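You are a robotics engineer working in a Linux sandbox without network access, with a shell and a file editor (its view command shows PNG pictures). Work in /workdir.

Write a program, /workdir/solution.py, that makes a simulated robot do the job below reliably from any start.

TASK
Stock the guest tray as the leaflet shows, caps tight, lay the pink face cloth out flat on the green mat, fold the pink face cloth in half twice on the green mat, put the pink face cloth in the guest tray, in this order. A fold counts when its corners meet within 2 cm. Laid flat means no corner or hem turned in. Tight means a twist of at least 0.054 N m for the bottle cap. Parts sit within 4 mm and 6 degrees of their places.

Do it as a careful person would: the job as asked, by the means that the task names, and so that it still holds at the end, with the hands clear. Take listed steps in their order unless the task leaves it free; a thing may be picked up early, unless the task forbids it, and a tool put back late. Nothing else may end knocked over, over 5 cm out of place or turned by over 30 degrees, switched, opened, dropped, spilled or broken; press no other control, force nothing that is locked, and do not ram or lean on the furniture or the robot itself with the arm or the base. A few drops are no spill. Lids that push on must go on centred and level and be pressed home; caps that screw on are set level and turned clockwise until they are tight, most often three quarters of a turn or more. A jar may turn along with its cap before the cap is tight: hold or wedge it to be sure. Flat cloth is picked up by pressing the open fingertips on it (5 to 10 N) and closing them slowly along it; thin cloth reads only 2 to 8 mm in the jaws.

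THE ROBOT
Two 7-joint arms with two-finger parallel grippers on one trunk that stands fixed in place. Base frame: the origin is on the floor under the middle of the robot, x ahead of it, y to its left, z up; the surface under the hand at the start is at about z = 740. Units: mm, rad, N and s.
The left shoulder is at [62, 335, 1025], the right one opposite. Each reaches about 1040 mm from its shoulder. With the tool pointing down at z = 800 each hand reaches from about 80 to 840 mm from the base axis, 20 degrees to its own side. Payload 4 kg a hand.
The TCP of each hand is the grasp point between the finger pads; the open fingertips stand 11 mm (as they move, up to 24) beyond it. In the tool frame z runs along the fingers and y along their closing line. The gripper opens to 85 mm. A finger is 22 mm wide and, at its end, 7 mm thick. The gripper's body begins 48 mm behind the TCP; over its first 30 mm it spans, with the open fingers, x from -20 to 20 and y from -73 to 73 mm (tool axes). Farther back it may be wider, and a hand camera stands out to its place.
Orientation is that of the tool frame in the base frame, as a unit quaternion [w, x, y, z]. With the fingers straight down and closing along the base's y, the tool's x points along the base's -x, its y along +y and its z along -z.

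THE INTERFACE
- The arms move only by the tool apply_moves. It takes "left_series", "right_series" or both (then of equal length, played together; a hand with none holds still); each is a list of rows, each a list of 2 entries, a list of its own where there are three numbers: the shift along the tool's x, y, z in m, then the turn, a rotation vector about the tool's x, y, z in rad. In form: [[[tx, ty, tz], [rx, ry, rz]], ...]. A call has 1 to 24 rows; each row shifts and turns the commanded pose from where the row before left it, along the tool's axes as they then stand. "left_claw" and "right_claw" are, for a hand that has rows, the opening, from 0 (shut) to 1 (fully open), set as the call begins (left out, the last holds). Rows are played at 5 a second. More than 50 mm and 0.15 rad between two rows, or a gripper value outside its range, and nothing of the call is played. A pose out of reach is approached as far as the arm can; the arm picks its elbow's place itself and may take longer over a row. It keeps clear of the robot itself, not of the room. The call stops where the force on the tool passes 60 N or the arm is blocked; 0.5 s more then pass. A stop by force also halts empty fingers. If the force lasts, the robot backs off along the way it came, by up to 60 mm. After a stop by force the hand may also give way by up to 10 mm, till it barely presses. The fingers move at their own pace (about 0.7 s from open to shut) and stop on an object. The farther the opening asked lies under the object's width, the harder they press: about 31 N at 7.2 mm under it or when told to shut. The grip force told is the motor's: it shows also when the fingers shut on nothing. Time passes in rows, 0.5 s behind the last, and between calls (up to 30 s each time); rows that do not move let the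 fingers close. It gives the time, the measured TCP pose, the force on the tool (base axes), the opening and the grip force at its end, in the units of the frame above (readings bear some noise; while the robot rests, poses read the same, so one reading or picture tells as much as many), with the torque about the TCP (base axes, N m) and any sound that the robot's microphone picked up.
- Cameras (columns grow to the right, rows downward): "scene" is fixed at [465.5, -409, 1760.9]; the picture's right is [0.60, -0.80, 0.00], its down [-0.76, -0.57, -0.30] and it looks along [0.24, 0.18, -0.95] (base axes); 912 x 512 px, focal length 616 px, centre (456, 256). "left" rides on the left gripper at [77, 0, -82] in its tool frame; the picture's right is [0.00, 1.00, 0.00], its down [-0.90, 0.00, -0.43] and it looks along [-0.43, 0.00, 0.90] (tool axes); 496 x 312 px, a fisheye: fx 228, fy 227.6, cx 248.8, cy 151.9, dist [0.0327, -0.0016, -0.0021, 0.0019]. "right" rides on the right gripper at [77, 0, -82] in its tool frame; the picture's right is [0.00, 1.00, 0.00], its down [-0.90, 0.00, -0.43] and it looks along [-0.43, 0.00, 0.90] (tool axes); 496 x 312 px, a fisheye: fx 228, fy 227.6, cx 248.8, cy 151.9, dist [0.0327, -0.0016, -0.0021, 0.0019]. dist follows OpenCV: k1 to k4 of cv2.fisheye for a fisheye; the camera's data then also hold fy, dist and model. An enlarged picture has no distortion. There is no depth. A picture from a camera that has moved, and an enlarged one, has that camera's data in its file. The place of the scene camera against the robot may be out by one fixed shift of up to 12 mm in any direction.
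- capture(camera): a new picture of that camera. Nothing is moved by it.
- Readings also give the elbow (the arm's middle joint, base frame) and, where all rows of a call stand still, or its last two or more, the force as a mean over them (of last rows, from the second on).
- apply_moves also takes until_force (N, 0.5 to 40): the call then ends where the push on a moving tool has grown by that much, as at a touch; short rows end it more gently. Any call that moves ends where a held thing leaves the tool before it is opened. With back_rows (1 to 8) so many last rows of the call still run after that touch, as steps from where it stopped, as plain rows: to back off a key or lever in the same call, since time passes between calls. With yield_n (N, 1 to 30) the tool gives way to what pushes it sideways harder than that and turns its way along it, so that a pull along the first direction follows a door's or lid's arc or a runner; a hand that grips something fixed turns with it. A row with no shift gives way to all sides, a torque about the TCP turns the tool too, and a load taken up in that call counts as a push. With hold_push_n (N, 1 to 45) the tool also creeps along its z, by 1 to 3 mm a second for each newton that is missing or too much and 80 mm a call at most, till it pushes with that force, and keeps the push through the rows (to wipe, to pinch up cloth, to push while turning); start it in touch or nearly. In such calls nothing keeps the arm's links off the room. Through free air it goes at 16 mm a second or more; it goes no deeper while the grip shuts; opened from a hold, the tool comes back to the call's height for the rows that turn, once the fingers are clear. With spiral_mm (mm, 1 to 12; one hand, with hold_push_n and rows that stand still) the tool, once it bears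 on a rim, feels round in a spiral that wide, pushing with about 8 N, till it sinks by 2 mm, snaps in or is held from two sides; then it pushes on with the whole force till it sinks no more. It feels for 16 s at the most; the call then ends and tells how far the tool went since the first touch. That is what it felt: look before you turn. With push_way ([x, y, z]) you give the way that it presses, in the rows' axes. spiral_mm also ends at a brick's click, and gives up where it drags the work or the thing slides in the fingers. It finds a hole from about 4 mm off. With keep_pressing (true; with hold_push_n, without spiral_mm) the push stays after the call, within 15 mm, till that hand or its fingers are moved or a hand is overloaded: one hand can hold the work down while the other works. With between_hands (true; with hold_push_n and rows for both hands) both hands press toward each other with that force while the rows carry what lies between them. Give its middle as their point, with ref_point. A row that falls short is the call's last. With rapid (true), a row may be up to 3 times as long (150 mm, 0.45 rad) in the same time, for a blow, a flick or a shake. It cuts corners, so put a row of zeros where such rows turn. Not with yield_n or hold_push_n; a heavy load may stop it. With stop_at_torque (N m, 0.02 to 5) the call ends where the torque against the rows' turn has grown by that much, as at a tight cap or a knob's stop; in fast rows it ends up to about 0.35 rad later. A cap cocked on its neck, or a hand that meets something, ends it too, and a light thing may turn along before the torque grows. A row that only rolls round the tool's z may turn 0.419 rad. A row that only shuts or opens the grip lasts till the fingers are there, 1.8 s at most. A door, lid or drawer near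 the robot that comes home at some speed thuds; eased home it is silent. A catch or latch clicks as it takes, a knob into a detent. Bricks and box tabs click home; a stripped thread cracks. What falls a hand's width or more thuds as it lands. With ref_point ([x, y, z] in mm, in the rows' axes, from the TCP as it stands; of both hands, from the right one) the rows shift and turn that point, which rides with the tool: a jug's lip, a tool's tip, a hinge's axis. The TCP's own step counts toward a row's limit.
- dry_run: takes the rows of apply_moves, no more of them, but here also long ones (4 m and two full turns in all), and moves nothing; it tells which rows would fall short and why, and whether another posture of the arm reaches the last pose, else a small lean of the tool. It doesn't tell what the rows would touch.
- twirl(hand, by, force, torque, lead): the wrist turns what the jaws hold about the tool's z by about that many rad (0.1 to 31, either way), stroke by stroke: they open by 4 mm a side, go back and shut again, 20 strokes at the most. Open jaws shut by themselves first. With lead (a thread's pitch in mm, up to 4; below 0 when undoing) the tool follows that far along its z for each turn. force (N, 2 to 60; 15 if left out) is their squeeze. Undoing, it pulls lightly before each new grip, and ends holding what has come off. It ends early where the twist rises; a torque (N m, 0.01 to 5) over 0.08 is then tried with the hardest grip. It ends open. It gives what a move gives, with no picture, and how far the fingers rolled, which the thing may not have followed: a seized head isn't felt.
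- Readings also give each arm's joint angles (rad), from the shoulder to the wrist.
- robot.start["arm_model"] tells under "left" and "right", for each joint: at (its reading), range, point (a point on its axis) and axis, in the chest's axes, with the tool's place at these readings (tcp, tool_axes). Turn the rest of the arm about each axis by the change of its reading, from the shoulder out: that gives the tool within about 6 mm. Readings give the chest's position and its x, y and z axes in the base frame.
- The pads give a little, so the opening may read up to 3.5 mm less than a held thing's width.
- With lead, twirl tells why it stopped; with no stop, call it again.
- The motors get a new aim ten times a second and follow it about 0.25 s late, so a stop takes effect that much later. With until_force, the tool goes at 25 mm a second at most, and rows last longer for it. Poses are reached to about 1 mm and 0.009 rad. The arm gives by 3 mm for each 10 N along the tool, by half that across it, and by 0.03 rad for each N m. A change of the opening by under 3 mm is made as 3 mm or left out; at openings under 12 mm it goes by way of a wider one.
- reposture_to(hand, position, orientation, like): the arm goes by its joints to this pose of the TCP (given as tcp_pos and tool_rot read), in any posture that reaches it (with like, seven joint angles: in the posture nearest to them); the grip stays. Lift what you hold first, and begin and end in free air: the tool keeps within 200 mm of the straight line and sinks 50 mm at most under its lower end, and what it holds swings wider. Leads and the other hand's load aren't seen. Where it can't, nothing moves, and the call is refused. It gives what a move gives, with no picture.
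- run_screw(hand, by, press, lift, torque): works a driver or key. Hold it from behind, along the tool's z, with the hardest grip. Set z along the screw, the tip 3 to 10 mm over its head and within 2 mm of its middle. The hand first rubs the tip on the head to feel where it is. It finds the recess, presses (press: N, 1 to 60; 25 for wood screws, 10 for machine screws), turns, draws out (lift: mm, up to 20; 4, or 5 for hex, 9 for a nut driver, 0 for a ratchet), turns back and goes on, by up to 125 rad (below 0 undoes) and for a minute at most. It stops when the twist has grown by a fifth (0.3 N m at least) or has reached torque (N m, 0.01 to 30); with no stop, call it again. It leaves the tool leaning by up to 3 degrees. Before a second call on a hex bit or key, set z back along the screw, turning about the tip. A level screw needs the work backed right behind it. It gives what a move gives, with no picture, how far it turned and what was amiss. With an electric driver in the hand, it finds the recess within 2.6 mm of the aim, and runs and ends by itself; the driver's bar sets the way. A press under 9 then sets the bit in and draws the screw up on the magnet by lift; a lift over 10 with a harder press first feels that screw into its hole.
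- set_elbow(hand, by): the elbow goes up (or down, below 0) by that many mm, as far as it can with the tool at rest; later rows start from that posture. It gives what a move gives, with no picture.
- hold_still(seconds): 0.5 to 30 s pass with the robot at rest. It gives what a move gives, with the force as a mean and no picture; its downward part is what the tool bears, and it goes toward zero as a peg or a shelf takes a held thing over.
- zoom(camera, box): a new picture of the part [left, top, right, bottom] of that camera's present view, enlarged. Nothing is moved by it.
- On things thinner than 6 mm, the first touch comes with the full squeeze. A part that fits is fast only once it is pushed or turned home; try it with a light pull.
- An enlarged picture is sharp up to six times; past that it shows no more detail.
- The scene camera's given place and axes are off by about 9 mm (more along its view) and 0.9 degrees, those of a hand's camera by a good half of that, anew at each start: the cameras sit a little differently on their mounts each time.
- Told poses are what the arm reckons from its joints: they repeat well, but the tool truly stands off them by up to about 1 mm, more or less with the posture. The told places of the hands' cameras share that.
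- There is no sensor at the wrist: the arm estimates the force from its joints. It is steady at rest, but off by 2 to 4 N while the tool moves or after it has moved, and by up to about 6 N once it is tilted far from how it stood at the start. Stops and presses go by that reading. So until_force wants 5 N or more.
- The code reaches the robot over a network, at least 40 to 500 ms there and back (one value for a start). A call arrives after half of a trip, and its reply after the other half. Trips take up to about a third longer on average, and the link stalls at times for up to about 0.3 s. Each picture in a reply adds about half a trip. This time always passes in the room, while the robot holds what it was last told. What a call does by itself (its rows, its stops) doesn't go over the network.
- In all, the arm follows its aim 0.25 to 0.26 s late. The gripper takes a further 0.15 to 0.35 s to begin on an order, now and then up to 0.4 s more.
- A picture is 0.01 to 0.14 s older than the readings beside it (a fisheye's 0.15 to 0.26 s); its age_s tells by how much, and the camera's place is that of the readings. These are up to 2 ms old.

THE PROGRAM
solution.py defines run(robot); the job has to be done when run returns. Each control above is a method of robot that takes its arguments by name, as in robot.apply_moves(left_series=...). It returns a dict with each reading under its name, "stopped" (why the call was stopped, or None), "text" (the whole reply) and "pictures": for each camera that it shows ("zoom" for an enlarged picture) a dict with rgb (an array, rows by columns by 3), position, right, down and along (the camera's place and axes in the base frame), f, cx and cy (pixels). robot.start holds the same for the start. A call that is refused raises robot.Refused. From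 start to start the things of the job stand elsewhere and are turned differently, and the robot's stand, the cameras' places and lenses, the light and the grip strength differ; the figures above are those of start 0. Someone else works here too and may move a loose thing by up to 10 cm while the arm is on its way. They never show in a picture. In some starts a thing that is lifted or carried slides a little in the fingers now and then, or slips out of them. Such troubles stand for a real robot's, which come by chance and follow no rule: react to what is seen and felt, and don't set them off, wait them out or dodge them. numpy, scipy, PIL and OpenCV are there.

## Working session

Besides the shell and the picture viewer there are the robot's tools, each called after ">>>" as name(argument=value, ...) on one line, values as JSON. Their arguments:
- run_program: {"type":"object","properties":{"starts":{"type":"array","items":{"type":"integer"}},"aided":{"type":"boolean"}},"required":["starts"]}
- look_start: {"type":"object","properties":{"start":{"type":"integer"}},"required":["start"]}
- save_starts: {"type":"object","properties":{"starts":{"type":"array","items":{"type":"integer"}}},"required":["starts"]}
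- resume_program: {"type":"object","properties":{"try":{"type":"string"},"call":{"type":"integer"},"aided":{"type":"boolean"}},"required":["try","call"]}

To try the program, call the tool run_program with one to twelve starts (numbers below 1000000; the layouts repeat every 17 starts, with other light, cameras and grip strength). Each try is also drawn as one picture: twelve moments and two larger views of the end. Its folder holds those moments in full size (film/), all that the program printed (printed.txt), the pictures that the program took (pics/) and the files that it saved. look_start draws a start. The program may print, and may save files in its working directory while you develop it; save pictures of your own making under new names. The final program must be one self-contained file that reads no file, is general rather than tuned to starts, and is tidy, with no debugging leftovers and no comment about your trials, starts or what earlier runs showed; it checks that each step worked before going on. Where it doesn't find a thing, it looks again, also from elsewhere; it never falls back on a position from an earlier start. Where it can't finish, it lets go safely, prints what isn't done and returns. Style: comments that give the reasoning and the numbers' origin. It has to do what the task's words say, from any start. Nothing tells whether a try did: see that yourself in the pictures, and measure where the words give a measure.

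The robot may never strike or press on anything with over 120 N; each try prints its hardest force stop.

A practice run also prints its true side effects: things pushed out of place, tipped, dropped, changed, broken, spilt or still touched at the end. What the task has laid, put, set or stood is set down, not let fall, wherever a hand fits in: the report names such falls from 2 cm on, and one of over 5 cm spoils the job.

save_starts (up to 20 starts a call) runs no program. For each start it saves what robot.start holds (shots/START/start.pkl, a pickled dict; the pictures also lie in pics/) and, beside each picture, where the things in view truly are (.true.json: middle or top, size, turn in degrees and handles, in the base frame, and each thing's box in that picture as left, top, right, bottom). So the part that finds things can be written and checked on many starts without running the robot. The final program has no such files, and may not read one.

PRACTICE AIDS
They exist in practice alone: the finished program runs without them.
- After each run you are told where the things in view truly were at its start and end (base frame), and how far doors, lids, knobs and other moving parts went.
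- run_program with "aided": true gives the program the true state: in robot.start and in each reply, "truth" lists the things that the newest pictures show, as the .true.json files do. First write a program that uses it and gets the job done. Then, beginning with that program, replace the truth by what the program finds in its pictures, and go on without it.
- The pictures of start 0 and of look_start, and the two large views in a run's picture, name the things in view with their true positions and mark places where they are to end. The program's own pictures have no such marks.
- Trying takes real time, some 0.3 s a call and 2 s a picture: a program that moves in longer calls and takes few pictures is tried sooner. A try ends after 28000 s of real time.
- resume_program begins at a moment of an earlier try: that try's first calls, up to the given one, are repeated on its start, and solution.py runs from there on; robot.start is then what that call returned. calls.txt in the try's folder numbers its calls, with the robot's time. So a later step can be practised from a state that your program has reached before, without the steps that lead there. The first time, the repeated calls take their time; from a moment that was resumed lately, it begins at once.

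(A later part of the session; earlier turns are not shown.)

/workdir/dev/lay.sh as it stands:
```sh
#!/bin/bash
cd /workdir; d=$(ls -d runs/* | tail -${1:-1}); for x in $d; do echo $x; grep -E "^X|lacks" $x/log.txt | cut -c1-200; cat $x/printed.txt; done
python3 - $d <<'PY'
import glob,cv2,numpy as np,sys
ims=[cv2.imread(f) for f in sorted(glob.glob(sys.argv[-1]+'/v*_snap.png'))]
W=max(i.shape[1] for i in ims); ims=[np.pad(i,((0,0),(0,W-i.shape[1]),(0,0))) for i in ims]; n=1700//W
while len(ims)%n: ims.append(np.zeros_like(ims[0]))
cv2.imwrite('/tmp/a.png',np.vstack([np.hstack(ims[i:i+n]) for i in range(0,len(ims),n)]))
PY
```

>>> resume_program(try="061_start1714", call=482, aided=true)

```text
start 1714: the program ran to its end; ended at 850 s after 45 calls; force stops 0; side effects: none; picture: runs/071_start1714/film.png
truly, at the start (base frame, mm): guest tray middle [450.0, -359.0, 750.0], turned 151.0 degrees; little shampoo bottle middle [355.0, -359.0, 780.0], turned 151.0 degrees; little lotion bottle middle [441.0, -407.0, 780.0], turned 151.0 degrees; round soap middle [402.0, -285.0, 757.0], turned 151.0 degrees; bottle cap middle [425.0, -345.0, 753.0], turned 151.0 degrees; bottle cap middle [491.0, -325.0, 753.0], turned 151.0 degrees; pink face cloth middle [819.0, -380.0, 762.0], its own corners [[859.0, -324.0, 743.0], [769.0, -363.0, 743.0], [776.0, -517.0, 743.0], [925.0, -342.0, 744.0]], 33% lying open; green mat top [640.0, -115.0, 740.0], turned -90.0 degrees; guest tray inside top [420.0, -343.0, 745.0], turned 151.0 degrees; yellow t-shirt middle [624.0, 154.0, 763.0], its own corners (two of the hem, then the upper outer ends) [[535.0, 135.0, 742.0], [605.0, 76.0, 755.0], [679.0, 67.0, 751.0], [589.0, 256.0, 741.0]], the middle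 of its top edge [731.0, 122.0, 754.0], 24% lying open; guest tray leaflet middle [931.0, -40.0, 873.0], turned -84.0 degrees
truly, at the end (base frame, mm): guest tray middle [454.0, -355.0, 750.0], turned 152.0 degrees; little shampoo bottle middle [507.0, -451.0, 780.0], turned 152.0 degrees; little lotion bottle middle [532.0, -405.0, 780.0], turned 152.0 degrees; round soap middle [560.0, -352.0, 757.0], turned 151.0 degrees; bottle cap middle [532.0, -405.0, 814.0], turned -29.0 degrees; bottle cap middle [507.0, -451.0, 814.0], turned -29.0 degrees; pink face cloth middle [428.0, -337.0, 758.0], its own corners [[517.0, -314.0, 755.0], [516.0, -311.0, 763.0], [513.0, -323.0, 774.0], [516.0, -308.0, 748.0]], 25% lying open; green mat top [640.0, -115.0, 740.0], turned -90.0 degrees; guest tray inside top [425.0, -339.0, 745.0], turned 152.0 degrees; yellow t-shirt middle [624.0, 154.0, 763.0], its own corners (two of the hem, then the upper outer ends) [[535.0, 135.0, 742.0], [605.0, 76.0, 755.0], [679.0, 67.0, 751.0], [589.0, 256.0, 741.0]], the middle of its top edge [731.0, 122.0, 754.0], 24% lying open
```

```bash
cd /workdir && bash dev/lay.sh
```

```text
runs/071_start1714
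X var {'left': 1, 'steps': 1, 'roll': 1, 'aside': 0, 'skip': ('hang', 'way0', 'way1', 'way2', 'way3'), 'path': ((-125, 190, 0, 0), (-125, 116, 0, 0), (-60, 105, 8, 0), (-15, 72, 12, 0), (20, 32, 15, 0
X before   side/lead [[-6, 1], [1, 2], [3, 0], [-3, -2]] z [3, 10, 18, 26] spread 9 w 84.80 from tip [389, 200] 180 [-0.0, 0.0]
X shut     side/lead [[2, 5], [2, -1], [0, -3], [-2, 4]] z [3, 10, 18, 26] spread 8 w 14.50 from tip [64, -95] 10 [0.0, -15.0]
X stow [(1, 90), (76, -180), (44, 0)] lead -118.00 first [-1.3, 0.5, 15.3]
X way4     side/lead [[-1, -10], [2, -5], [-2, -4], [0, 9]] z [8, 16, 23, 33] spread 20 w 10.10 from tip [67, -97] 18 [-0.0, -16.0]
X way5     side/lead [[-3, -6], [1, -2], [-2, -3], [1, 5]] z [8, 15, 23, 33] spread 12 w 9.70 from tip [67, -88] 17 [0.0, -15.0]
X open     side/lead [[-3, -7], [0, -2], [-2, -4], [2, 6]] z [8, 15, 23, 34] spread 14 w 50.80 from tip [69, -105] 13 [0.0, -15.0]
X end      side/lead [[-3, -7], [1, -3], [-2, -5], [1, 7]] z [8, 15, 23, 34] spread 15 w 70.30 from tip [69, -110] 73 [0.0, -15.0]
```

View /tmp/a.png

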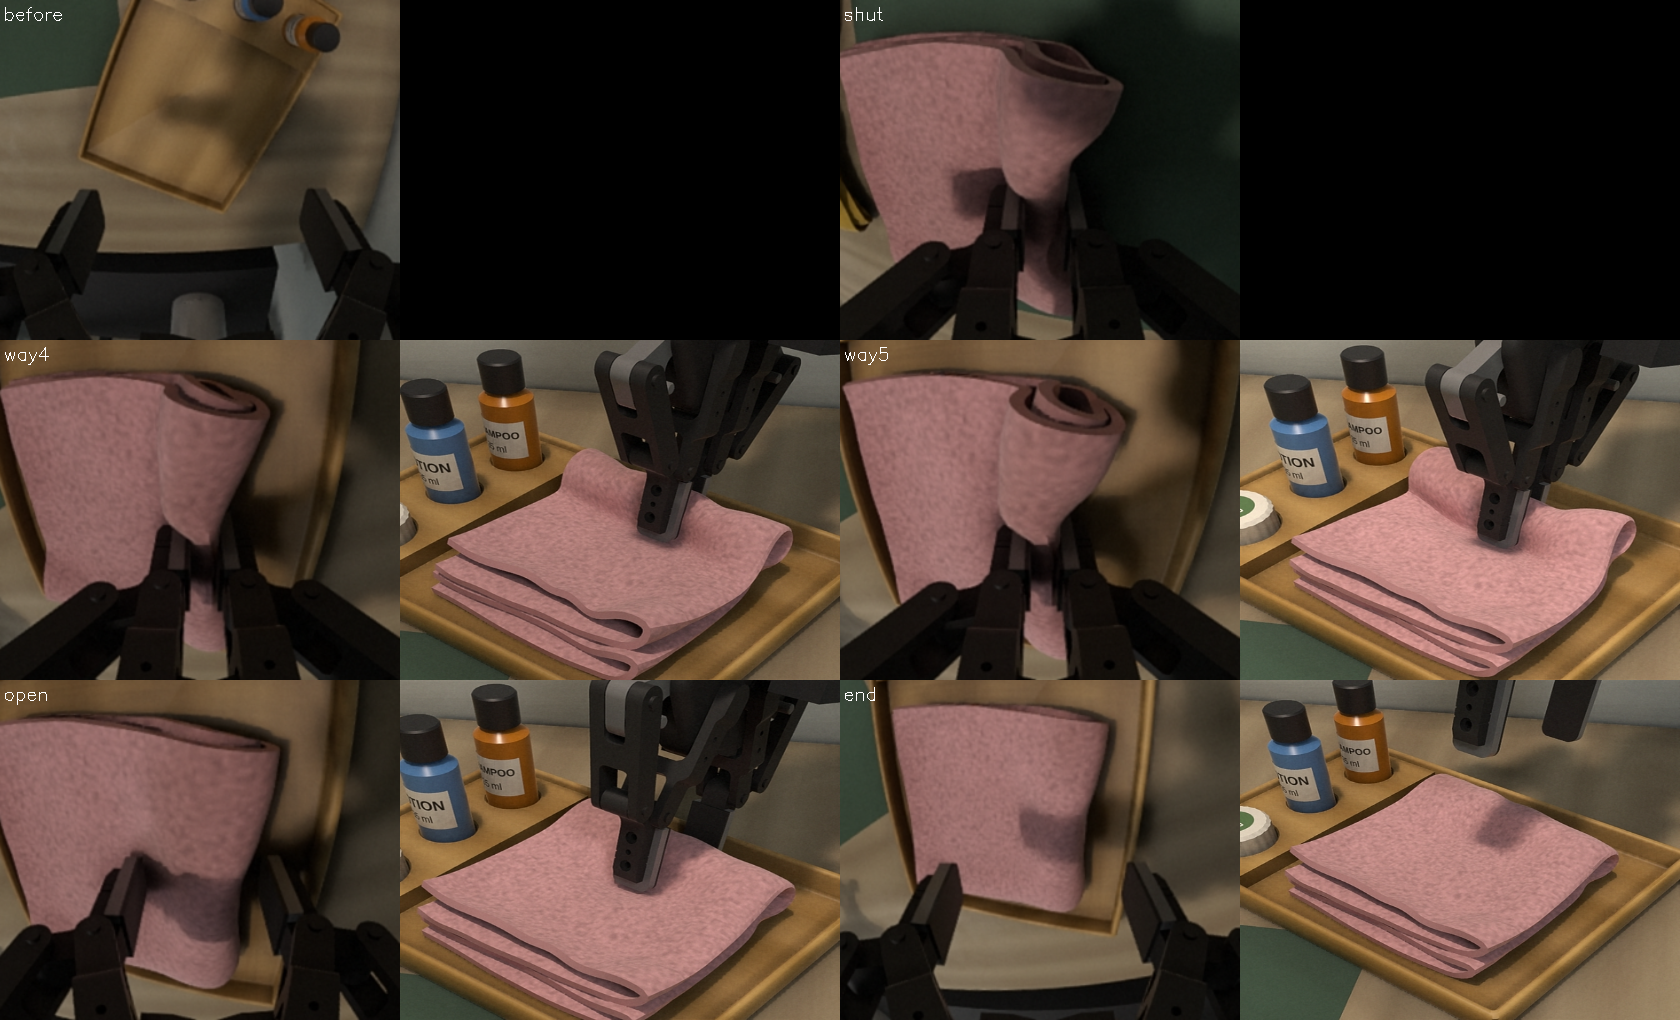

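```bash
cd /workdir; ls; ls dev; wc -l dev/m*.py; cat dev/final.sh dev/x.sh dev/v.sh
```

```text
dev
dev_bak1
dev_bak2
dev_bak3
dev_bak4
dev_bak5
pics
runs
shots
solution.py
start0
base0.py
cm.sh
cp.py
e1.py
e_cap.py
e_fold.py
e_lay.py
e_pat.py
e_snag.py
e_stock1.py
e_stow.py
e_stow2.py
final.sh
last.sh
lay.sh
lib.py
m1_motion.py
m2_vision.py
m2b_find.py
m2c_shape.py
m3_room.py
m4_stock.py
m5_cloth.py
m6_run.py
m9_dev.py
mont.py
off.py
ortho.py
sl.sh
sn.sh
st.py
states.py
stowcall.py
v.sh
x.sh
x_cloth.py
xl.sh
zm.sh
   295 dev/m1_motion.py
   180 dev/m2_vision.py
   238 dev/m2b_find.py
    97 dev/m2c_shape.py
   347 dev/m3_room.py
   471 dev/m4_stock.py
   422 dev/m5_cloth.py
    38 dev/m6_run.py
    99 dev/m9_dev.py
    15 dev/mont.py
  2202 total
#!/bin/bash
cd /workdir/dev; cat m1_motion.py m2_vision.py m2b_find.py m2c_shape.py m3_room.py m4_stock.py m5_cloth.py m6_run.py | grep -v '#DEV' > ../solution.py
python3 -c "exec(open('../solution.py').read())" && echo built; python3 -m pyflakes ../solution.py 2>/dev/null; wc ../solution.py
cd /workdir/dev; cat m1_motion.py m2_vision.py m2b_find.py m2c_shape.py m3_room.py m4_stock.py m5_cloth.py m6_run.py m9_dev.py states.py e1.py > ../solution.py; python3 -c "exec(open(\"../solution.py\").read())" && echo built
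#!/bin/bash
cd /workdir/dev; (echo "VAR=$2"; cat $1) > e1.py; bash x.sh
```

```bash
cd /workdir; cat dev/m5_cloth.py
```

```text
# ---------------------------------------------------------------- the cloth

FULL = (2 * HALF) ** 2
# Flat, folded once and folded twice: depth and width, by how much a side may be longer, and how
# far the outline may stray from four straight sides. A layer that is off by the 20 allowed makes
# a side 10 to 20 longer or notches a corner by 10; a corner that is turned in dents it by as much.
STAGES = (((2 * HALF, 2 * HALF), 10, 7), ((HALF, 2 * HALF), 13, 9), ((HALF, HALF), 12, 9.5))
# For taking an edge of so many layers: the opening, their thickness under a fingertip, and the
# least that the jaws read when they hold them all.
EDGE = {1: (38.0, 4.0, 2.0), 2: (42.0, 8.0, 5.0), 4: (54.0, 14.0, 9.0)}


class Folder(Stocker):
    """Lays the cloth out, folds it and puts it in the tray."""

    def ahead(self):
        return heading(self.room.mat[0][0])

    def on_bed(self, forward, left):
        return self.room.bed + spin(self.ahead()) @ (forward, left)

    def see(self, xy, half=260.0, height=480.0, z=TABLE + 4):
        """The cloth's shape from straight above it; where it is not in view, it is sought."""
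        self.park('left')
        spots = [self.room.bed, self.on_bed(80, -300), self.on_bed(-200, -150), self.on_bed(-100, 200)]
        for _ in range(8):
            view = self.look_down(xy, half, height, yaw=self.ahead())
            plan = Plan(view, xy, half, z)
            found = plan.outlines(plan.pink(), 2500)
            if found:
                shape = Shape(plan, found[0])
                if dist(shape.middle, xy) < 0.25 * half:
                    self.room.heap = shape.outline
                    show(self, shape)  #DEV
                    return shape
                xy = shape.middle
            elif spots:
                xy, half, height = spots.pop(0), 300.0, 480.0
        raise Trouble('the pink cloth is not to be seen')

    def is_neat(self, shape, stage, ahead):
        size, longer, dent = STAGES[stage]
        if not 0.85 < shape.area / np.prod(size) < 1.25:
            return False
        box = shape.box(ahead)
        over = side_lengths(box) - np.tile(size, 2)
        log(' neat?', stage, over, shape.dents(box))  #DEV
        return over.min() > -14 - 5 * stage and over.max() < longer and shape.dents(box) < dent

    def is_at(self, shape, stage):
        """Tells whether the cloth lies neatly on the mat at this stage."""
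        points = shape.outline
        if stage == 0 and 'flat' in self.done:      # drawn nearer, the half that is to be lifted may overhang
            points = points[(points - shape.middle) @ way(self.ahead()) > 10]
        beyond = max((points @ normal).max() - offset for normal, offset in self.room.mat)
        log(' beyond', beyond)  #DEV
        return beyond < (10 if stage else 3) and self.is_neat(shape, stage, self.ahead())

    def has_moved(self, shape, xy):
        """Tells whether the cloth under the right hand lies elsewhere than in the earlier picture."""
        self.arms.stay(['right'])
        plan = Plan(self.eyes.capture('right'), xy, 90.0, shape.plan.z, 2.0)
        before = cv2.fillPoly(np.zeros(plan.grey.shape, np.uint8), [plan.index(shape.outline).astype(np.int32)], 1) > 0
        # A band of 14 round the outline is left out: the cloth's sides show in this slanted view.
        wrong = (plan.pink() & ~ndimage.binary_dilation(before, iterations=7)
                 | plan.green() & ndimage.binary_erosion(before, iterations=7))
        log(' moved?', wrong.sum() * 4, (plan.pink() & before).sum() * 4, (plan.green() & ~before).sum() * 4)  #DEV
        return wrong.sum() * plan.step ** 2 > 500

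    def press_on(self, poses):
        """Lowers the open fingertips till they bear, and presses with the 7 N that cloth asks."""
        self.arms.glide({h: shifted(p, z=1) for h, p in poses.items()}, 25, until_force=12)
        self.arms.stay(poses, 3, hold_push_n=7)

    def shut(self, hands, opening, least):
        """Shuts the fingers. Tells whether each hand holds this thickness; if not, they let go again."""
        arms = self.arms
        arms.stay(hands, 2, opening=0, hold_push_n=7)
        log(' pinch', [(h[0], arms.width(h), np.round(arms.aim[h][2:]).tolist()) for h in hands])  #DEV
        if all(arms.width(hand) > least for hand in hands):
            return True
        self.let_go(hands, opening)
        return False

    def pinch(self, poses, opening, hover=45.0):
        for hand in sorted(poses, reverse=True):
            self.travel(hand, shifted(poses[hand], z=hover), opening)
        self.press_on(poses)
        return self.shut(poses, opening, 0.8)

    def let_go(self, hands, opening=30.0, away=(0.0, 0.0)):
        """Opens and lifts the hands. If their move was cut short, they first set the cloth down."""
        arms = self.arms
        high = [h for h in hands if arms.aim[h][2] > TABLE + 45 and arms.width(h) > 0.8]
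        if high:
            arms.glide({h: shifted(arms.aim[h], z=TABLE + 30 - arms.aim[h][2]) for h in high}, 25, until_force=8)
        arms.stay(hands, 3, opening=opening)
        # A fold may spring open and stay wedged in the jaws, so they open wide once they are off the cloth.
        for share, width in ((0.4, opening), (0.6, 70.0)):
            goals = {h: leaned(h, shifted(arms.aim[h], share * np.array(away), share * 60)) for h in hands}
            arms.glide(goals, 100, width)

    def follow(self, wishes, speed=120.0):
        """Moves the hands that hold the cloth through wished poses, as nearly as there is room.

        Tells whether they got to the end. A joint at its stop is mostly freed by raising the elbow.
        """
        arms, steps = self.arms, [self.stance(wish, 10.0) for wish in wishes]
        if max(lack for _, lack in steps) > 6: log('  lacks', [round(l) for _, l in steps])  #DEV
        paths = {h: np.array([arms.aim[h]] + [poses[h] for poses, _ in steps]) for h in wishes[0]}
        for _ in range(3):
            cut = arms.glide({h: path[1:] for h, path in paths.items()}, speed)
            if cut != 'out of reach':
                break
            for hand in paths:
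                arms.call('set_elbow', hand=hand, by=150)
            gaps = sum(np.linalg.norm(np.linspace(path[:-1, :3], path[1:, :3], 20) - arms.aim[h][:3], axis=2)
                       for h, path in paths.items())
            paths = {h: path[gaps.min(0).argmin():] for h, path in paths.items()}
        return not cut

    # ---- laying it out

    def hold_for(self, first, second, inside):
        """The best way to pinch both ends of a hem: (cost, poses, the way to lay it, ...), or None.

        A pinch leaves the hem as a stub outside the fingers, and the cloth only falls flat if that
        stub leads as it is laid. So the hem is turned to the far side, or else to the near one.
        """
        normal, offset = self.room.mat[1]
        if max(corner.spot(inside) @ normal for corner in (first, second)) > offset + 5:
            return None     # other laundry lies left of the mat and would be caught too
        options = []
        for lay, ends in ((0, {'right': (first, -45), 'left': (second, 45)}),
                          (180, {'left': (first, -45), 'right': (second, 45)})):
            across = heading(ends['left'][0].xy - ends['right'][0].xy)
            turn = wrap(across - self.ahead() - 90)
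            if abs(turn) > 105:
                continue
            for flips in ((0, 0), (0, 1), (1, 0), (1, 1)):      # cameras inward or outward
                wishes = {}
                for hand, flip, side in zip(HANDS, flips, (-1, 1)):
                    corner, off = ends[hand]
                    yaw = self.ahead() + 90 * side + turn
                    yaw += np.clip(wrap(corner.inward + off - yaw), -50, 50)
                    wishes[hand] = pose(corner.spot(inside), TABLE + 4, yaw - 180 * side * flip, 12 * way(yaw))
                poses, lack = self.stance(wishes, 40.0, swivel=25.0)
                swivel = sum(abs(poses[h][3] - wishes[h][3]) for h in HANDS)
                if lack < 5 and swivel < 60:
                    cost = lay / 4 + abs(turn) / 4 + swivel + 15 * sum(flips)
                    options.append((cost, poses, lay, flips, {h: poses[h][3] - wishes[h][3] for h in HANDS}))
                    if swivel < 15:
                        break
        return min(options, key=lambda option: option[0], default=None)

    def spread(self, poses, lay, flips, swivels):
        """Lifts the cloth by two corners, draws its hem straight and lays it out on the mat."""
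        arms = self.arms
        if not self.pinch(poses, 40.0):
            return

        def pair(middle, z, turn, span, forward):
            across = self.ahead() + 90 + turn
            return {hand: pose(middle - side * span / 2 * way(across), z,
                               across - 90 + side * (90 - 180 * flip) + swivels[hand],
                               side * 15 * way(across) + forward * way(self.ahead() + lay))
                    for hand, flip, side in zip(HANDS, flips, (-1, 1))}

        def along(forward):     # a lay toward the robot starts short of the leaflet
            return self.room.bed + (forward + (65 if lay else 0)) * way(self.ahead() + lay)

        left, right = (arms.aim[hand][:2] for hand in HANDS)
        middle, span = (left + right) / 2, dist(left, right) - 4
        turn = wrap(heading(left - right) - self.ahead() - 90)
        arms.glide({h: leaned(h, shifted(arms.aim[h], z=30)) for h in HANDS}, 80)
        # The cloth hangs 250 below the tips, and has to turn clear of the counter.
        self.follow([pair(middle + (along(-200) - middle) * share, TABLE + z, turn * (1 - turned), span, 0)
                     for share, z, turned in
                     ((0.1, 100, 0), (0.4, 220, 0.15), (0.7, 300, 0.4), (0.9, 310, 0.7), (1, 310, 1))])
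        # A hem comes taut at about 250; what gives further is a diagonal, too wide for the mat.
        out = way(self.ahead() + 90) * max(266 - span, 2) / 2
        goals = {'left': shifted(arms.aim['left'], out), 'right': shifted(arms.aim['right'], -out)}
        arms.glide(goals, 25, until_force=5)
        span = dist(arms.measured('left')[:2], arms.measured('right')[:2]) - 8
        log(' taut', span + 8, arms.width('left'), arms.width('right'))  #DEV
        self.follow([pair(along(-245), TABLE + 275, 0, span, 10)], 60)
        arms.stay(HANDS, 4)
        # The lower hem meets the mat at a shallow slope, so that it trails and is not tucked under.
        # It is then dragged out, and the tips end 23 short of the hem that they hold.
        self.follow([pair(along(forward), TABLE + z, 0, span, lean) for forward, z, lean in
                     ((-232, 257, 10), (-135, 232, 10), (-45, 150, 10), (72, 38, 20), (114, 12, 20))])
        self.let_go(HANDS)

    def tow(self, hand, spot, line, high):
        """Pinches the cloth's top layer and draws it across the mat. Tells whether there was room to try."""
        options = [self.stance({hand: pose(spot, TABLE + 4, yaw)}, 46.0, swivel=60.0)
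                   for yaw in self.yaws(hand, spot, line)]
        poses, lack = min(options, key=lambda option: option[1])
        if lack > 6:
            return False
        log('tow', hand, spot, high)  #DEV
        if self.pinch(poses, 46.0, 70.0):
            start, side = self.arms.aim[hand], 1 if hand == 'right' else -1
            # Hung by one point, the cloth is up to 390 long; it is then free of the tray and falls open.
            over = self.on_bed(60, -90 * side)
            path = ([(start, 45), (start, 380), (over, 380), (over, 200)] if high
                    else [(start, 45), (self.on_bed(110, -130), 70)])
            path += [(self.on_bed(forward, left * side), z)
                     for forward, left, z in ((40, 0, 60), (-50, 85, 40), (-70, 100, 15))]
            self.follow([{hand: pose(xy, TABLE + z, start[3])} for xy, z in path])
            self.let_go([hand])
        return True

    def rearrange(self, shape, tries):
        """Tows the cloth by a likely corner, by another one after each try that did not help."""
        hems, (normal, offset) = shape.hems(), self.room.mat[1]
        corners = sorted(hems[0][1:], key=lambda corner: -corner.xy[1]) if hems else []
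        corners += sorted((c for c in shape.corners() if all(c.at != other.at for other in corners)),
                          key=lambda corner: -corner.merit)
        holds = [(c.spot(20.0), c.inward + 90) for c in corners if c.xy @ normal < offset + 15]
        holds = holds[tries:] + [(shape.thickest(), 90.0)] + holds[:tries]
        hand = 'left' if shape.middle @ normal > offset + 60 else 'right'
        if hand == 'left':
            self.park('right')
        high = tries > 1 or hand == 'left' or self.room.tray.outside(shape.outline).min() < -5
        if not any(self.tow(hand, spot, line, high) for spot, line in holds):
            raise Trouble('the cloth is out of reach')

    def lay_flat(self, doubled):
        """Returns the flat cloth's shape. doubled tells that it may lie in two layers."""
        xy, tows = self.room.bed if self.room.heap is None else self.room.heap.mean(0), 0
        for count in range(14):
            shape = self.see(xy)
            if self.is_at(shape, 0):
                return shape
            # A pinch over the edge takes every layer; with both fingertips on the cloth, only the top one.
            doubled = doubled and shape.area < 0.68 * FULL
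            # A heap beside the mat is first towed onto it, which also frees its hems.
            hems = shape.hems()[:5] if dist(shape.middle, self.room.bed) < 170 else []
            holds = [(merit * np.exp(-hold[0] / 80), hold) for merit, first, second in hems if merit > 0.015
                     for hold in [self.hold_for(first, second, 32.0 if doubled else 15.5)] if hold]
            log('holds', doubled, shape.area / FULL, [(round(m, 2), round(h[0]), h[2], h[3]) for m, h in holds])  #DEV
            merit, hold = max(holds, key=lambda hold: hold[0], default=(0.0, None))
            # Doubtful hems may lead round in a circle, so every fifth round breaks it with a tow.
            if hold and (merit > 0.4 or count % 5 < 4):
                self.spread(*hold[1:])
                xy, tows, doubled = self.room.bed, 0, not doubled
            else:
                self.rearrange(shape, tows)
                xy, tows, doubled = self.room.bed, tows + 1, False
        raise Trouble('the cloth does not come to lie flat')

    # ---- folding

    def take_edge(self, shape, spots, inward, layers):
        """Takes all layers at an edge of the cloth, leaving them in register. Tells whether that worked.

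        spots gives each hand its point on the edge and its yaw. One fingertip goes on the mat 4
        outside the edge, the other on top. Both would drag the cloth in closing, so the hand moves
        inward by half of each step: the top finger then stays, and the outer one does the gathering.
        """
        arms = self.arms
        opening, thick, least = EDGE[layers]
        tilt = np.degrees(np.arcsin(thick / opening))
        apart = 12 * (len(spots) - 1)   # two hands lean apart, for their cameras face each other
        wishes = {hand: pose(spot + inward * (opening / 2 - 4), TABLE + thick / 2, yaw,
                             apart * way(yaw) + tilt * inward)
                  for hand, (spot, yaw) in spots.items()}
        poses = self.stance(wishes, opening, swivel=6.0)[0]
        for hand in sorted(poses, reverse=True):
            self.travel(hand, shifted(poses[hand], z=45), opening)
        if self.has_moved(shape, poses['right'][:2]):
            return False
        self.press_on(poses)
        for width in np.arange(opening - 8, 13, -8):
            arms.play({h: [shifted(arms.aim[h], 4 * inward)] * 2 for h in poses}, width, hold_push_n=7)
        return self.shut(poses, opening, least)

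    def draw_nearer(self, shape, by):
        """Slides the flat cloth toward the robot under the fingertips. Returns where it should be."""
        arms, box = self.arms, shape.box(self.ahead())
        across = unit(box[3] - box[0])
        inward = perp(-across)
        wishes = {hand: pose(near + 20 * side * across + 35 * inward, TABLE + 4,
                             heading(side * across), 12 * side * across)
                  for hand, near, side in (('left', box[3], -1), ('right', box[0], 1))}
        poses = self.stance(wishes, 38.0, swivel=6.0)[0]
        for hand in sorted(poses, reverse=True):
            self.travel(hand, shifted(poses[hand], z=45), 38.0)
        if self.has_moved(shape, poses['right'][:2]):
            return shape.middle
        self.press_on(poses)
        step = -by * way(self.ahead())
        arms.glide({h: shifted(arms.aim[h], step) for h in HANDS}, 60, hold_push_n=7)
        arms.glide({h: shifted(arms.aim[h], z=60) for h in HANDS}, 100)
        return shape.middle + step

    def fold_first(self, shape):
        """Takes the near hem by both corners over to the far one. Returns where the cloth should be."""
        arms, box = self.arms, shape.box(self.ahead())
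        ends = {'left': (box[3], box[2], -1), 'right': (box[0], box[1], 1)}
        across = unit(box[3] - box[0])
        inward = perp(-across)
        if not self.take_edge(shape, {hand: (near + 16 * side * across, heading(side * across))
                                      for hand, (near, _, side) in ends.items()}, inward, 1):
            return shape.middle
        first = {hand: arms.aim[hand].copy() for hand in HANDS}
        arms.glide({h: shifted(p, 8 * inward, 25) for h, p in first.items()}, 60)
        # The gathered hem falls out 28 ahead of the tips; they part by 4 to keep it taut. In the second
        # fold this layer lies inside, where its right end comes out longer than the outer one's and
        # fans forward. So it is laid 7 to the left, and its right end 6 shorter than its left.
        travel = {hand: far - near - (28 + 3 * side + (first[hand][:2] - near) @ inward) * inward
                  + (7 - 2 * side) * across
                  for hand, (near, far, side) in ends.items()}
        self.follow([{h: pose(p[:2] + share * travel[h], TABLE + z, p[3], p[4:]) for h, p in first.items()}
                     for share, z in ((0.18, 70), (0.5, 100), (0.81, 65), (0.96, 28), (1, 16))])
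        self.let_go(HANDS)
        return shape.middle + HALF / 2 * inward

    def fold_second(self, shape):
        """Takes the right end by its middle over to the left one. Returns where the cloth should be."""
        arms, box = self.arms, shape.box(self.ahead())
        edge, goal = (0.47 * box[0] + 0.53 * box[1]), (0.47 * box[3] + 0.53 * box[2])
        inward = perp(unit(box[1] - box[0]))
        if not self.take_edge(shape, {'right': (edge, heading(inward) - 90)}, inward, 2):
            return shape.middle
        first = arms.aim['right'].copy()
        # The fingers end trailing by 25 degrees; the gathered hems then fall out 43 ahead of their tips.
        travel = goal - edge - (43 + (first[:2] - edge) @ inward) * inward
        turn = wrap(heading(box[2] - box[3]) - heading(box[1] - box[0]))
        tilt = first[4:] @ inward
        self.follow([{'right': pose(first[:2] + share * travel, TABLE + z, first[3] + share * turn,
                                    first[4:] - share * (25 + tilt) * inward)}
                     for share, z in ((0.03, 30), (0.18, 80), (0.48, 105), (0.8, 78), (0.96, 50), (1, 35))])
        log(' tips', arms.aim['right'], arms.width('right'))  #DEV
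        self.let_go(['right'], 34.0, 20 * inward)
        return shape.middle + HALF / 2 * inward

    def stow(self, shape):
        """Takes the folded cloth by its far hems and lays it in the tray.

        Held there, the corners cannot flap, and what the grip shifts the layers is at right
        angles to what the second fold did, so the two do not add up.
        """
        arms, tray, box = self.arms, self.room.tray, shape.box(self.ahead())
        along = unit(box[2] - box[1])
        inward = perp(along)
        if not self.take_edge(shape, {'right': ((box[1] + box[2]) / 2 + 10 * along, heading(along))}, inward, 4):
            return
        first = arms.aim['right'].copy()
        aside, options = (first[:2] - shape.middle) @ along, []
        for yaw in self.yaws('right', tray.middle, tray.yaw, 90.0):
            # The cloth hangs 120 below the tips. Laid down, its middle is 29 behind them; it is put 6
            # short of the tray's, as the outer finger needs room. The hand ends leaning as it took hold.
            lead, side = way(yaw - 90), way(yaw)
            wishes = [{'right': pose(tray.at(INSIDE) + aside * side + forward * lead, FLOOR + z, yaw,
                                     (first[4:] @ along) * side - tilt * lead)}
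                      for forward, z, tilt in ((-75, 190, 0), (-75, 145, 5), (-42, 85, 12), (5, 30, 15), (23, 12, 15))]
            last = shifted(wishes[-1]['right'], 18 * lead)
            poses, lack = self.stance({'right': last}, 50.0)
            cost = 10 * (lack + self.stance(wishes[1], 15.0)[1]) + 4 * dist(poses['right'][4:], last[4:])
            # Led away from the wells, the cloth would hang close to the bottles.
            options.append((cost + abs(yaw - first[3]) / 30 + 20 * (lead @ way(tray.yaw) > 0.5), lead, wishes))
        _, lead, wishes = min(options, key=lambda option: option[0])
        log('stow', [round(o[0]) for o in options], wrap(heading(lead) - tray.yaw))  #DEV
        self.follow([{'right': pose(first[:2] + forward * inward, TABLE + z, first[3], first[4:] * share)}
                     for forward, z, share in ((10, 45, 1), (70, 155, 1), (70, 195, 0.7))] + wishes[:1])
        arms.stay(['right'], 3)
        if self.follow(wishes[1:], 100):
            log(' held', arms.width('right'))  #DEV
            # The grip is undone as it was made: the top finger pins the layers while the hems unroll.
            arms.stay(['right'], 2, hold_push_n=4)
            for width in np.linspace(arms.width('right'), 50.0, 4)[1:]:
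                step = (width - arms.width('right')) / 2 * lead
                arms.play({'right': [shifted(arms.aim['right'], step)] * 2}, width, hold_push_n=4)
        self.let_go(['right'], 50.0, 6 * lead)
        self.lead = heading(lead) + 90  #DEV

    def is_stowed(self, shape):
        tray = self.room.tray
        over = (np.abs(tray.local(shape.outline) - INSIDE) - INSIDE_HALF).max()
        log(' stowed?', over, tray.local(shape.middle) - INSIDE)  #DEV
        return over < 4 and self.is_neat(shape, 2, tray.yaw)

    def do_cloth(self):
        """Lays the cloth flat, folds it twice and stows it, going back as far as each look asks."""
        stage, doubled = None, False
        for _ in range(16):
            if stage is None:
                self.done = {'stock'}
                self.overview()
                self.make_room(self.fits_folding)
                self.unwind()
                mark(self, 'flat')  #DEV
                shape, stage, doubled = self.lay_flat(doubled), 0, True
                self.done.add('flat')
            mark(self, f'stage{stage}', shape)  #DEV
            rel(self, stage, shape)  #DEV
            too_far = (shape.middle - self.room.hems) @ way(self.ahead()) + HALF
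            if stage == 0 and too_far > 15:
                shape = self.see(self.draw_nearer(shape, too_far), 220.0, 440.0)
            elif stage == 0:
                shape = self.see(self.fold_first(shape), 200.0, 400.0, TABLE + 8)
            elif stage == 1:
                shape = self.see(self.fold_second(shape), 180.0, 360.0, TABLE + 12)
            else:
                self.done.add('fold')
                self.overview()
                self.restore_tray()
                mark(self, 'stow', shape)  #DEV
                self.stow(shape)
                self.overview()
                shape = self.see(self.room.tray.at(INSIDE), 180.0, 360.0, FLOOR + 12)
                rel(self, 3, shape)  #DEV
                if self.is_stowed(shape):
                    self.done.add('stow')
                    return
            stage = next((s for s in (stage + 1, stage) if s < 3 and self.is_at(shape, s)), None)
            if stage is None: rel(self, -1, shape)  #DEV
        raise Trouble('the cloth does not stay neat')
```

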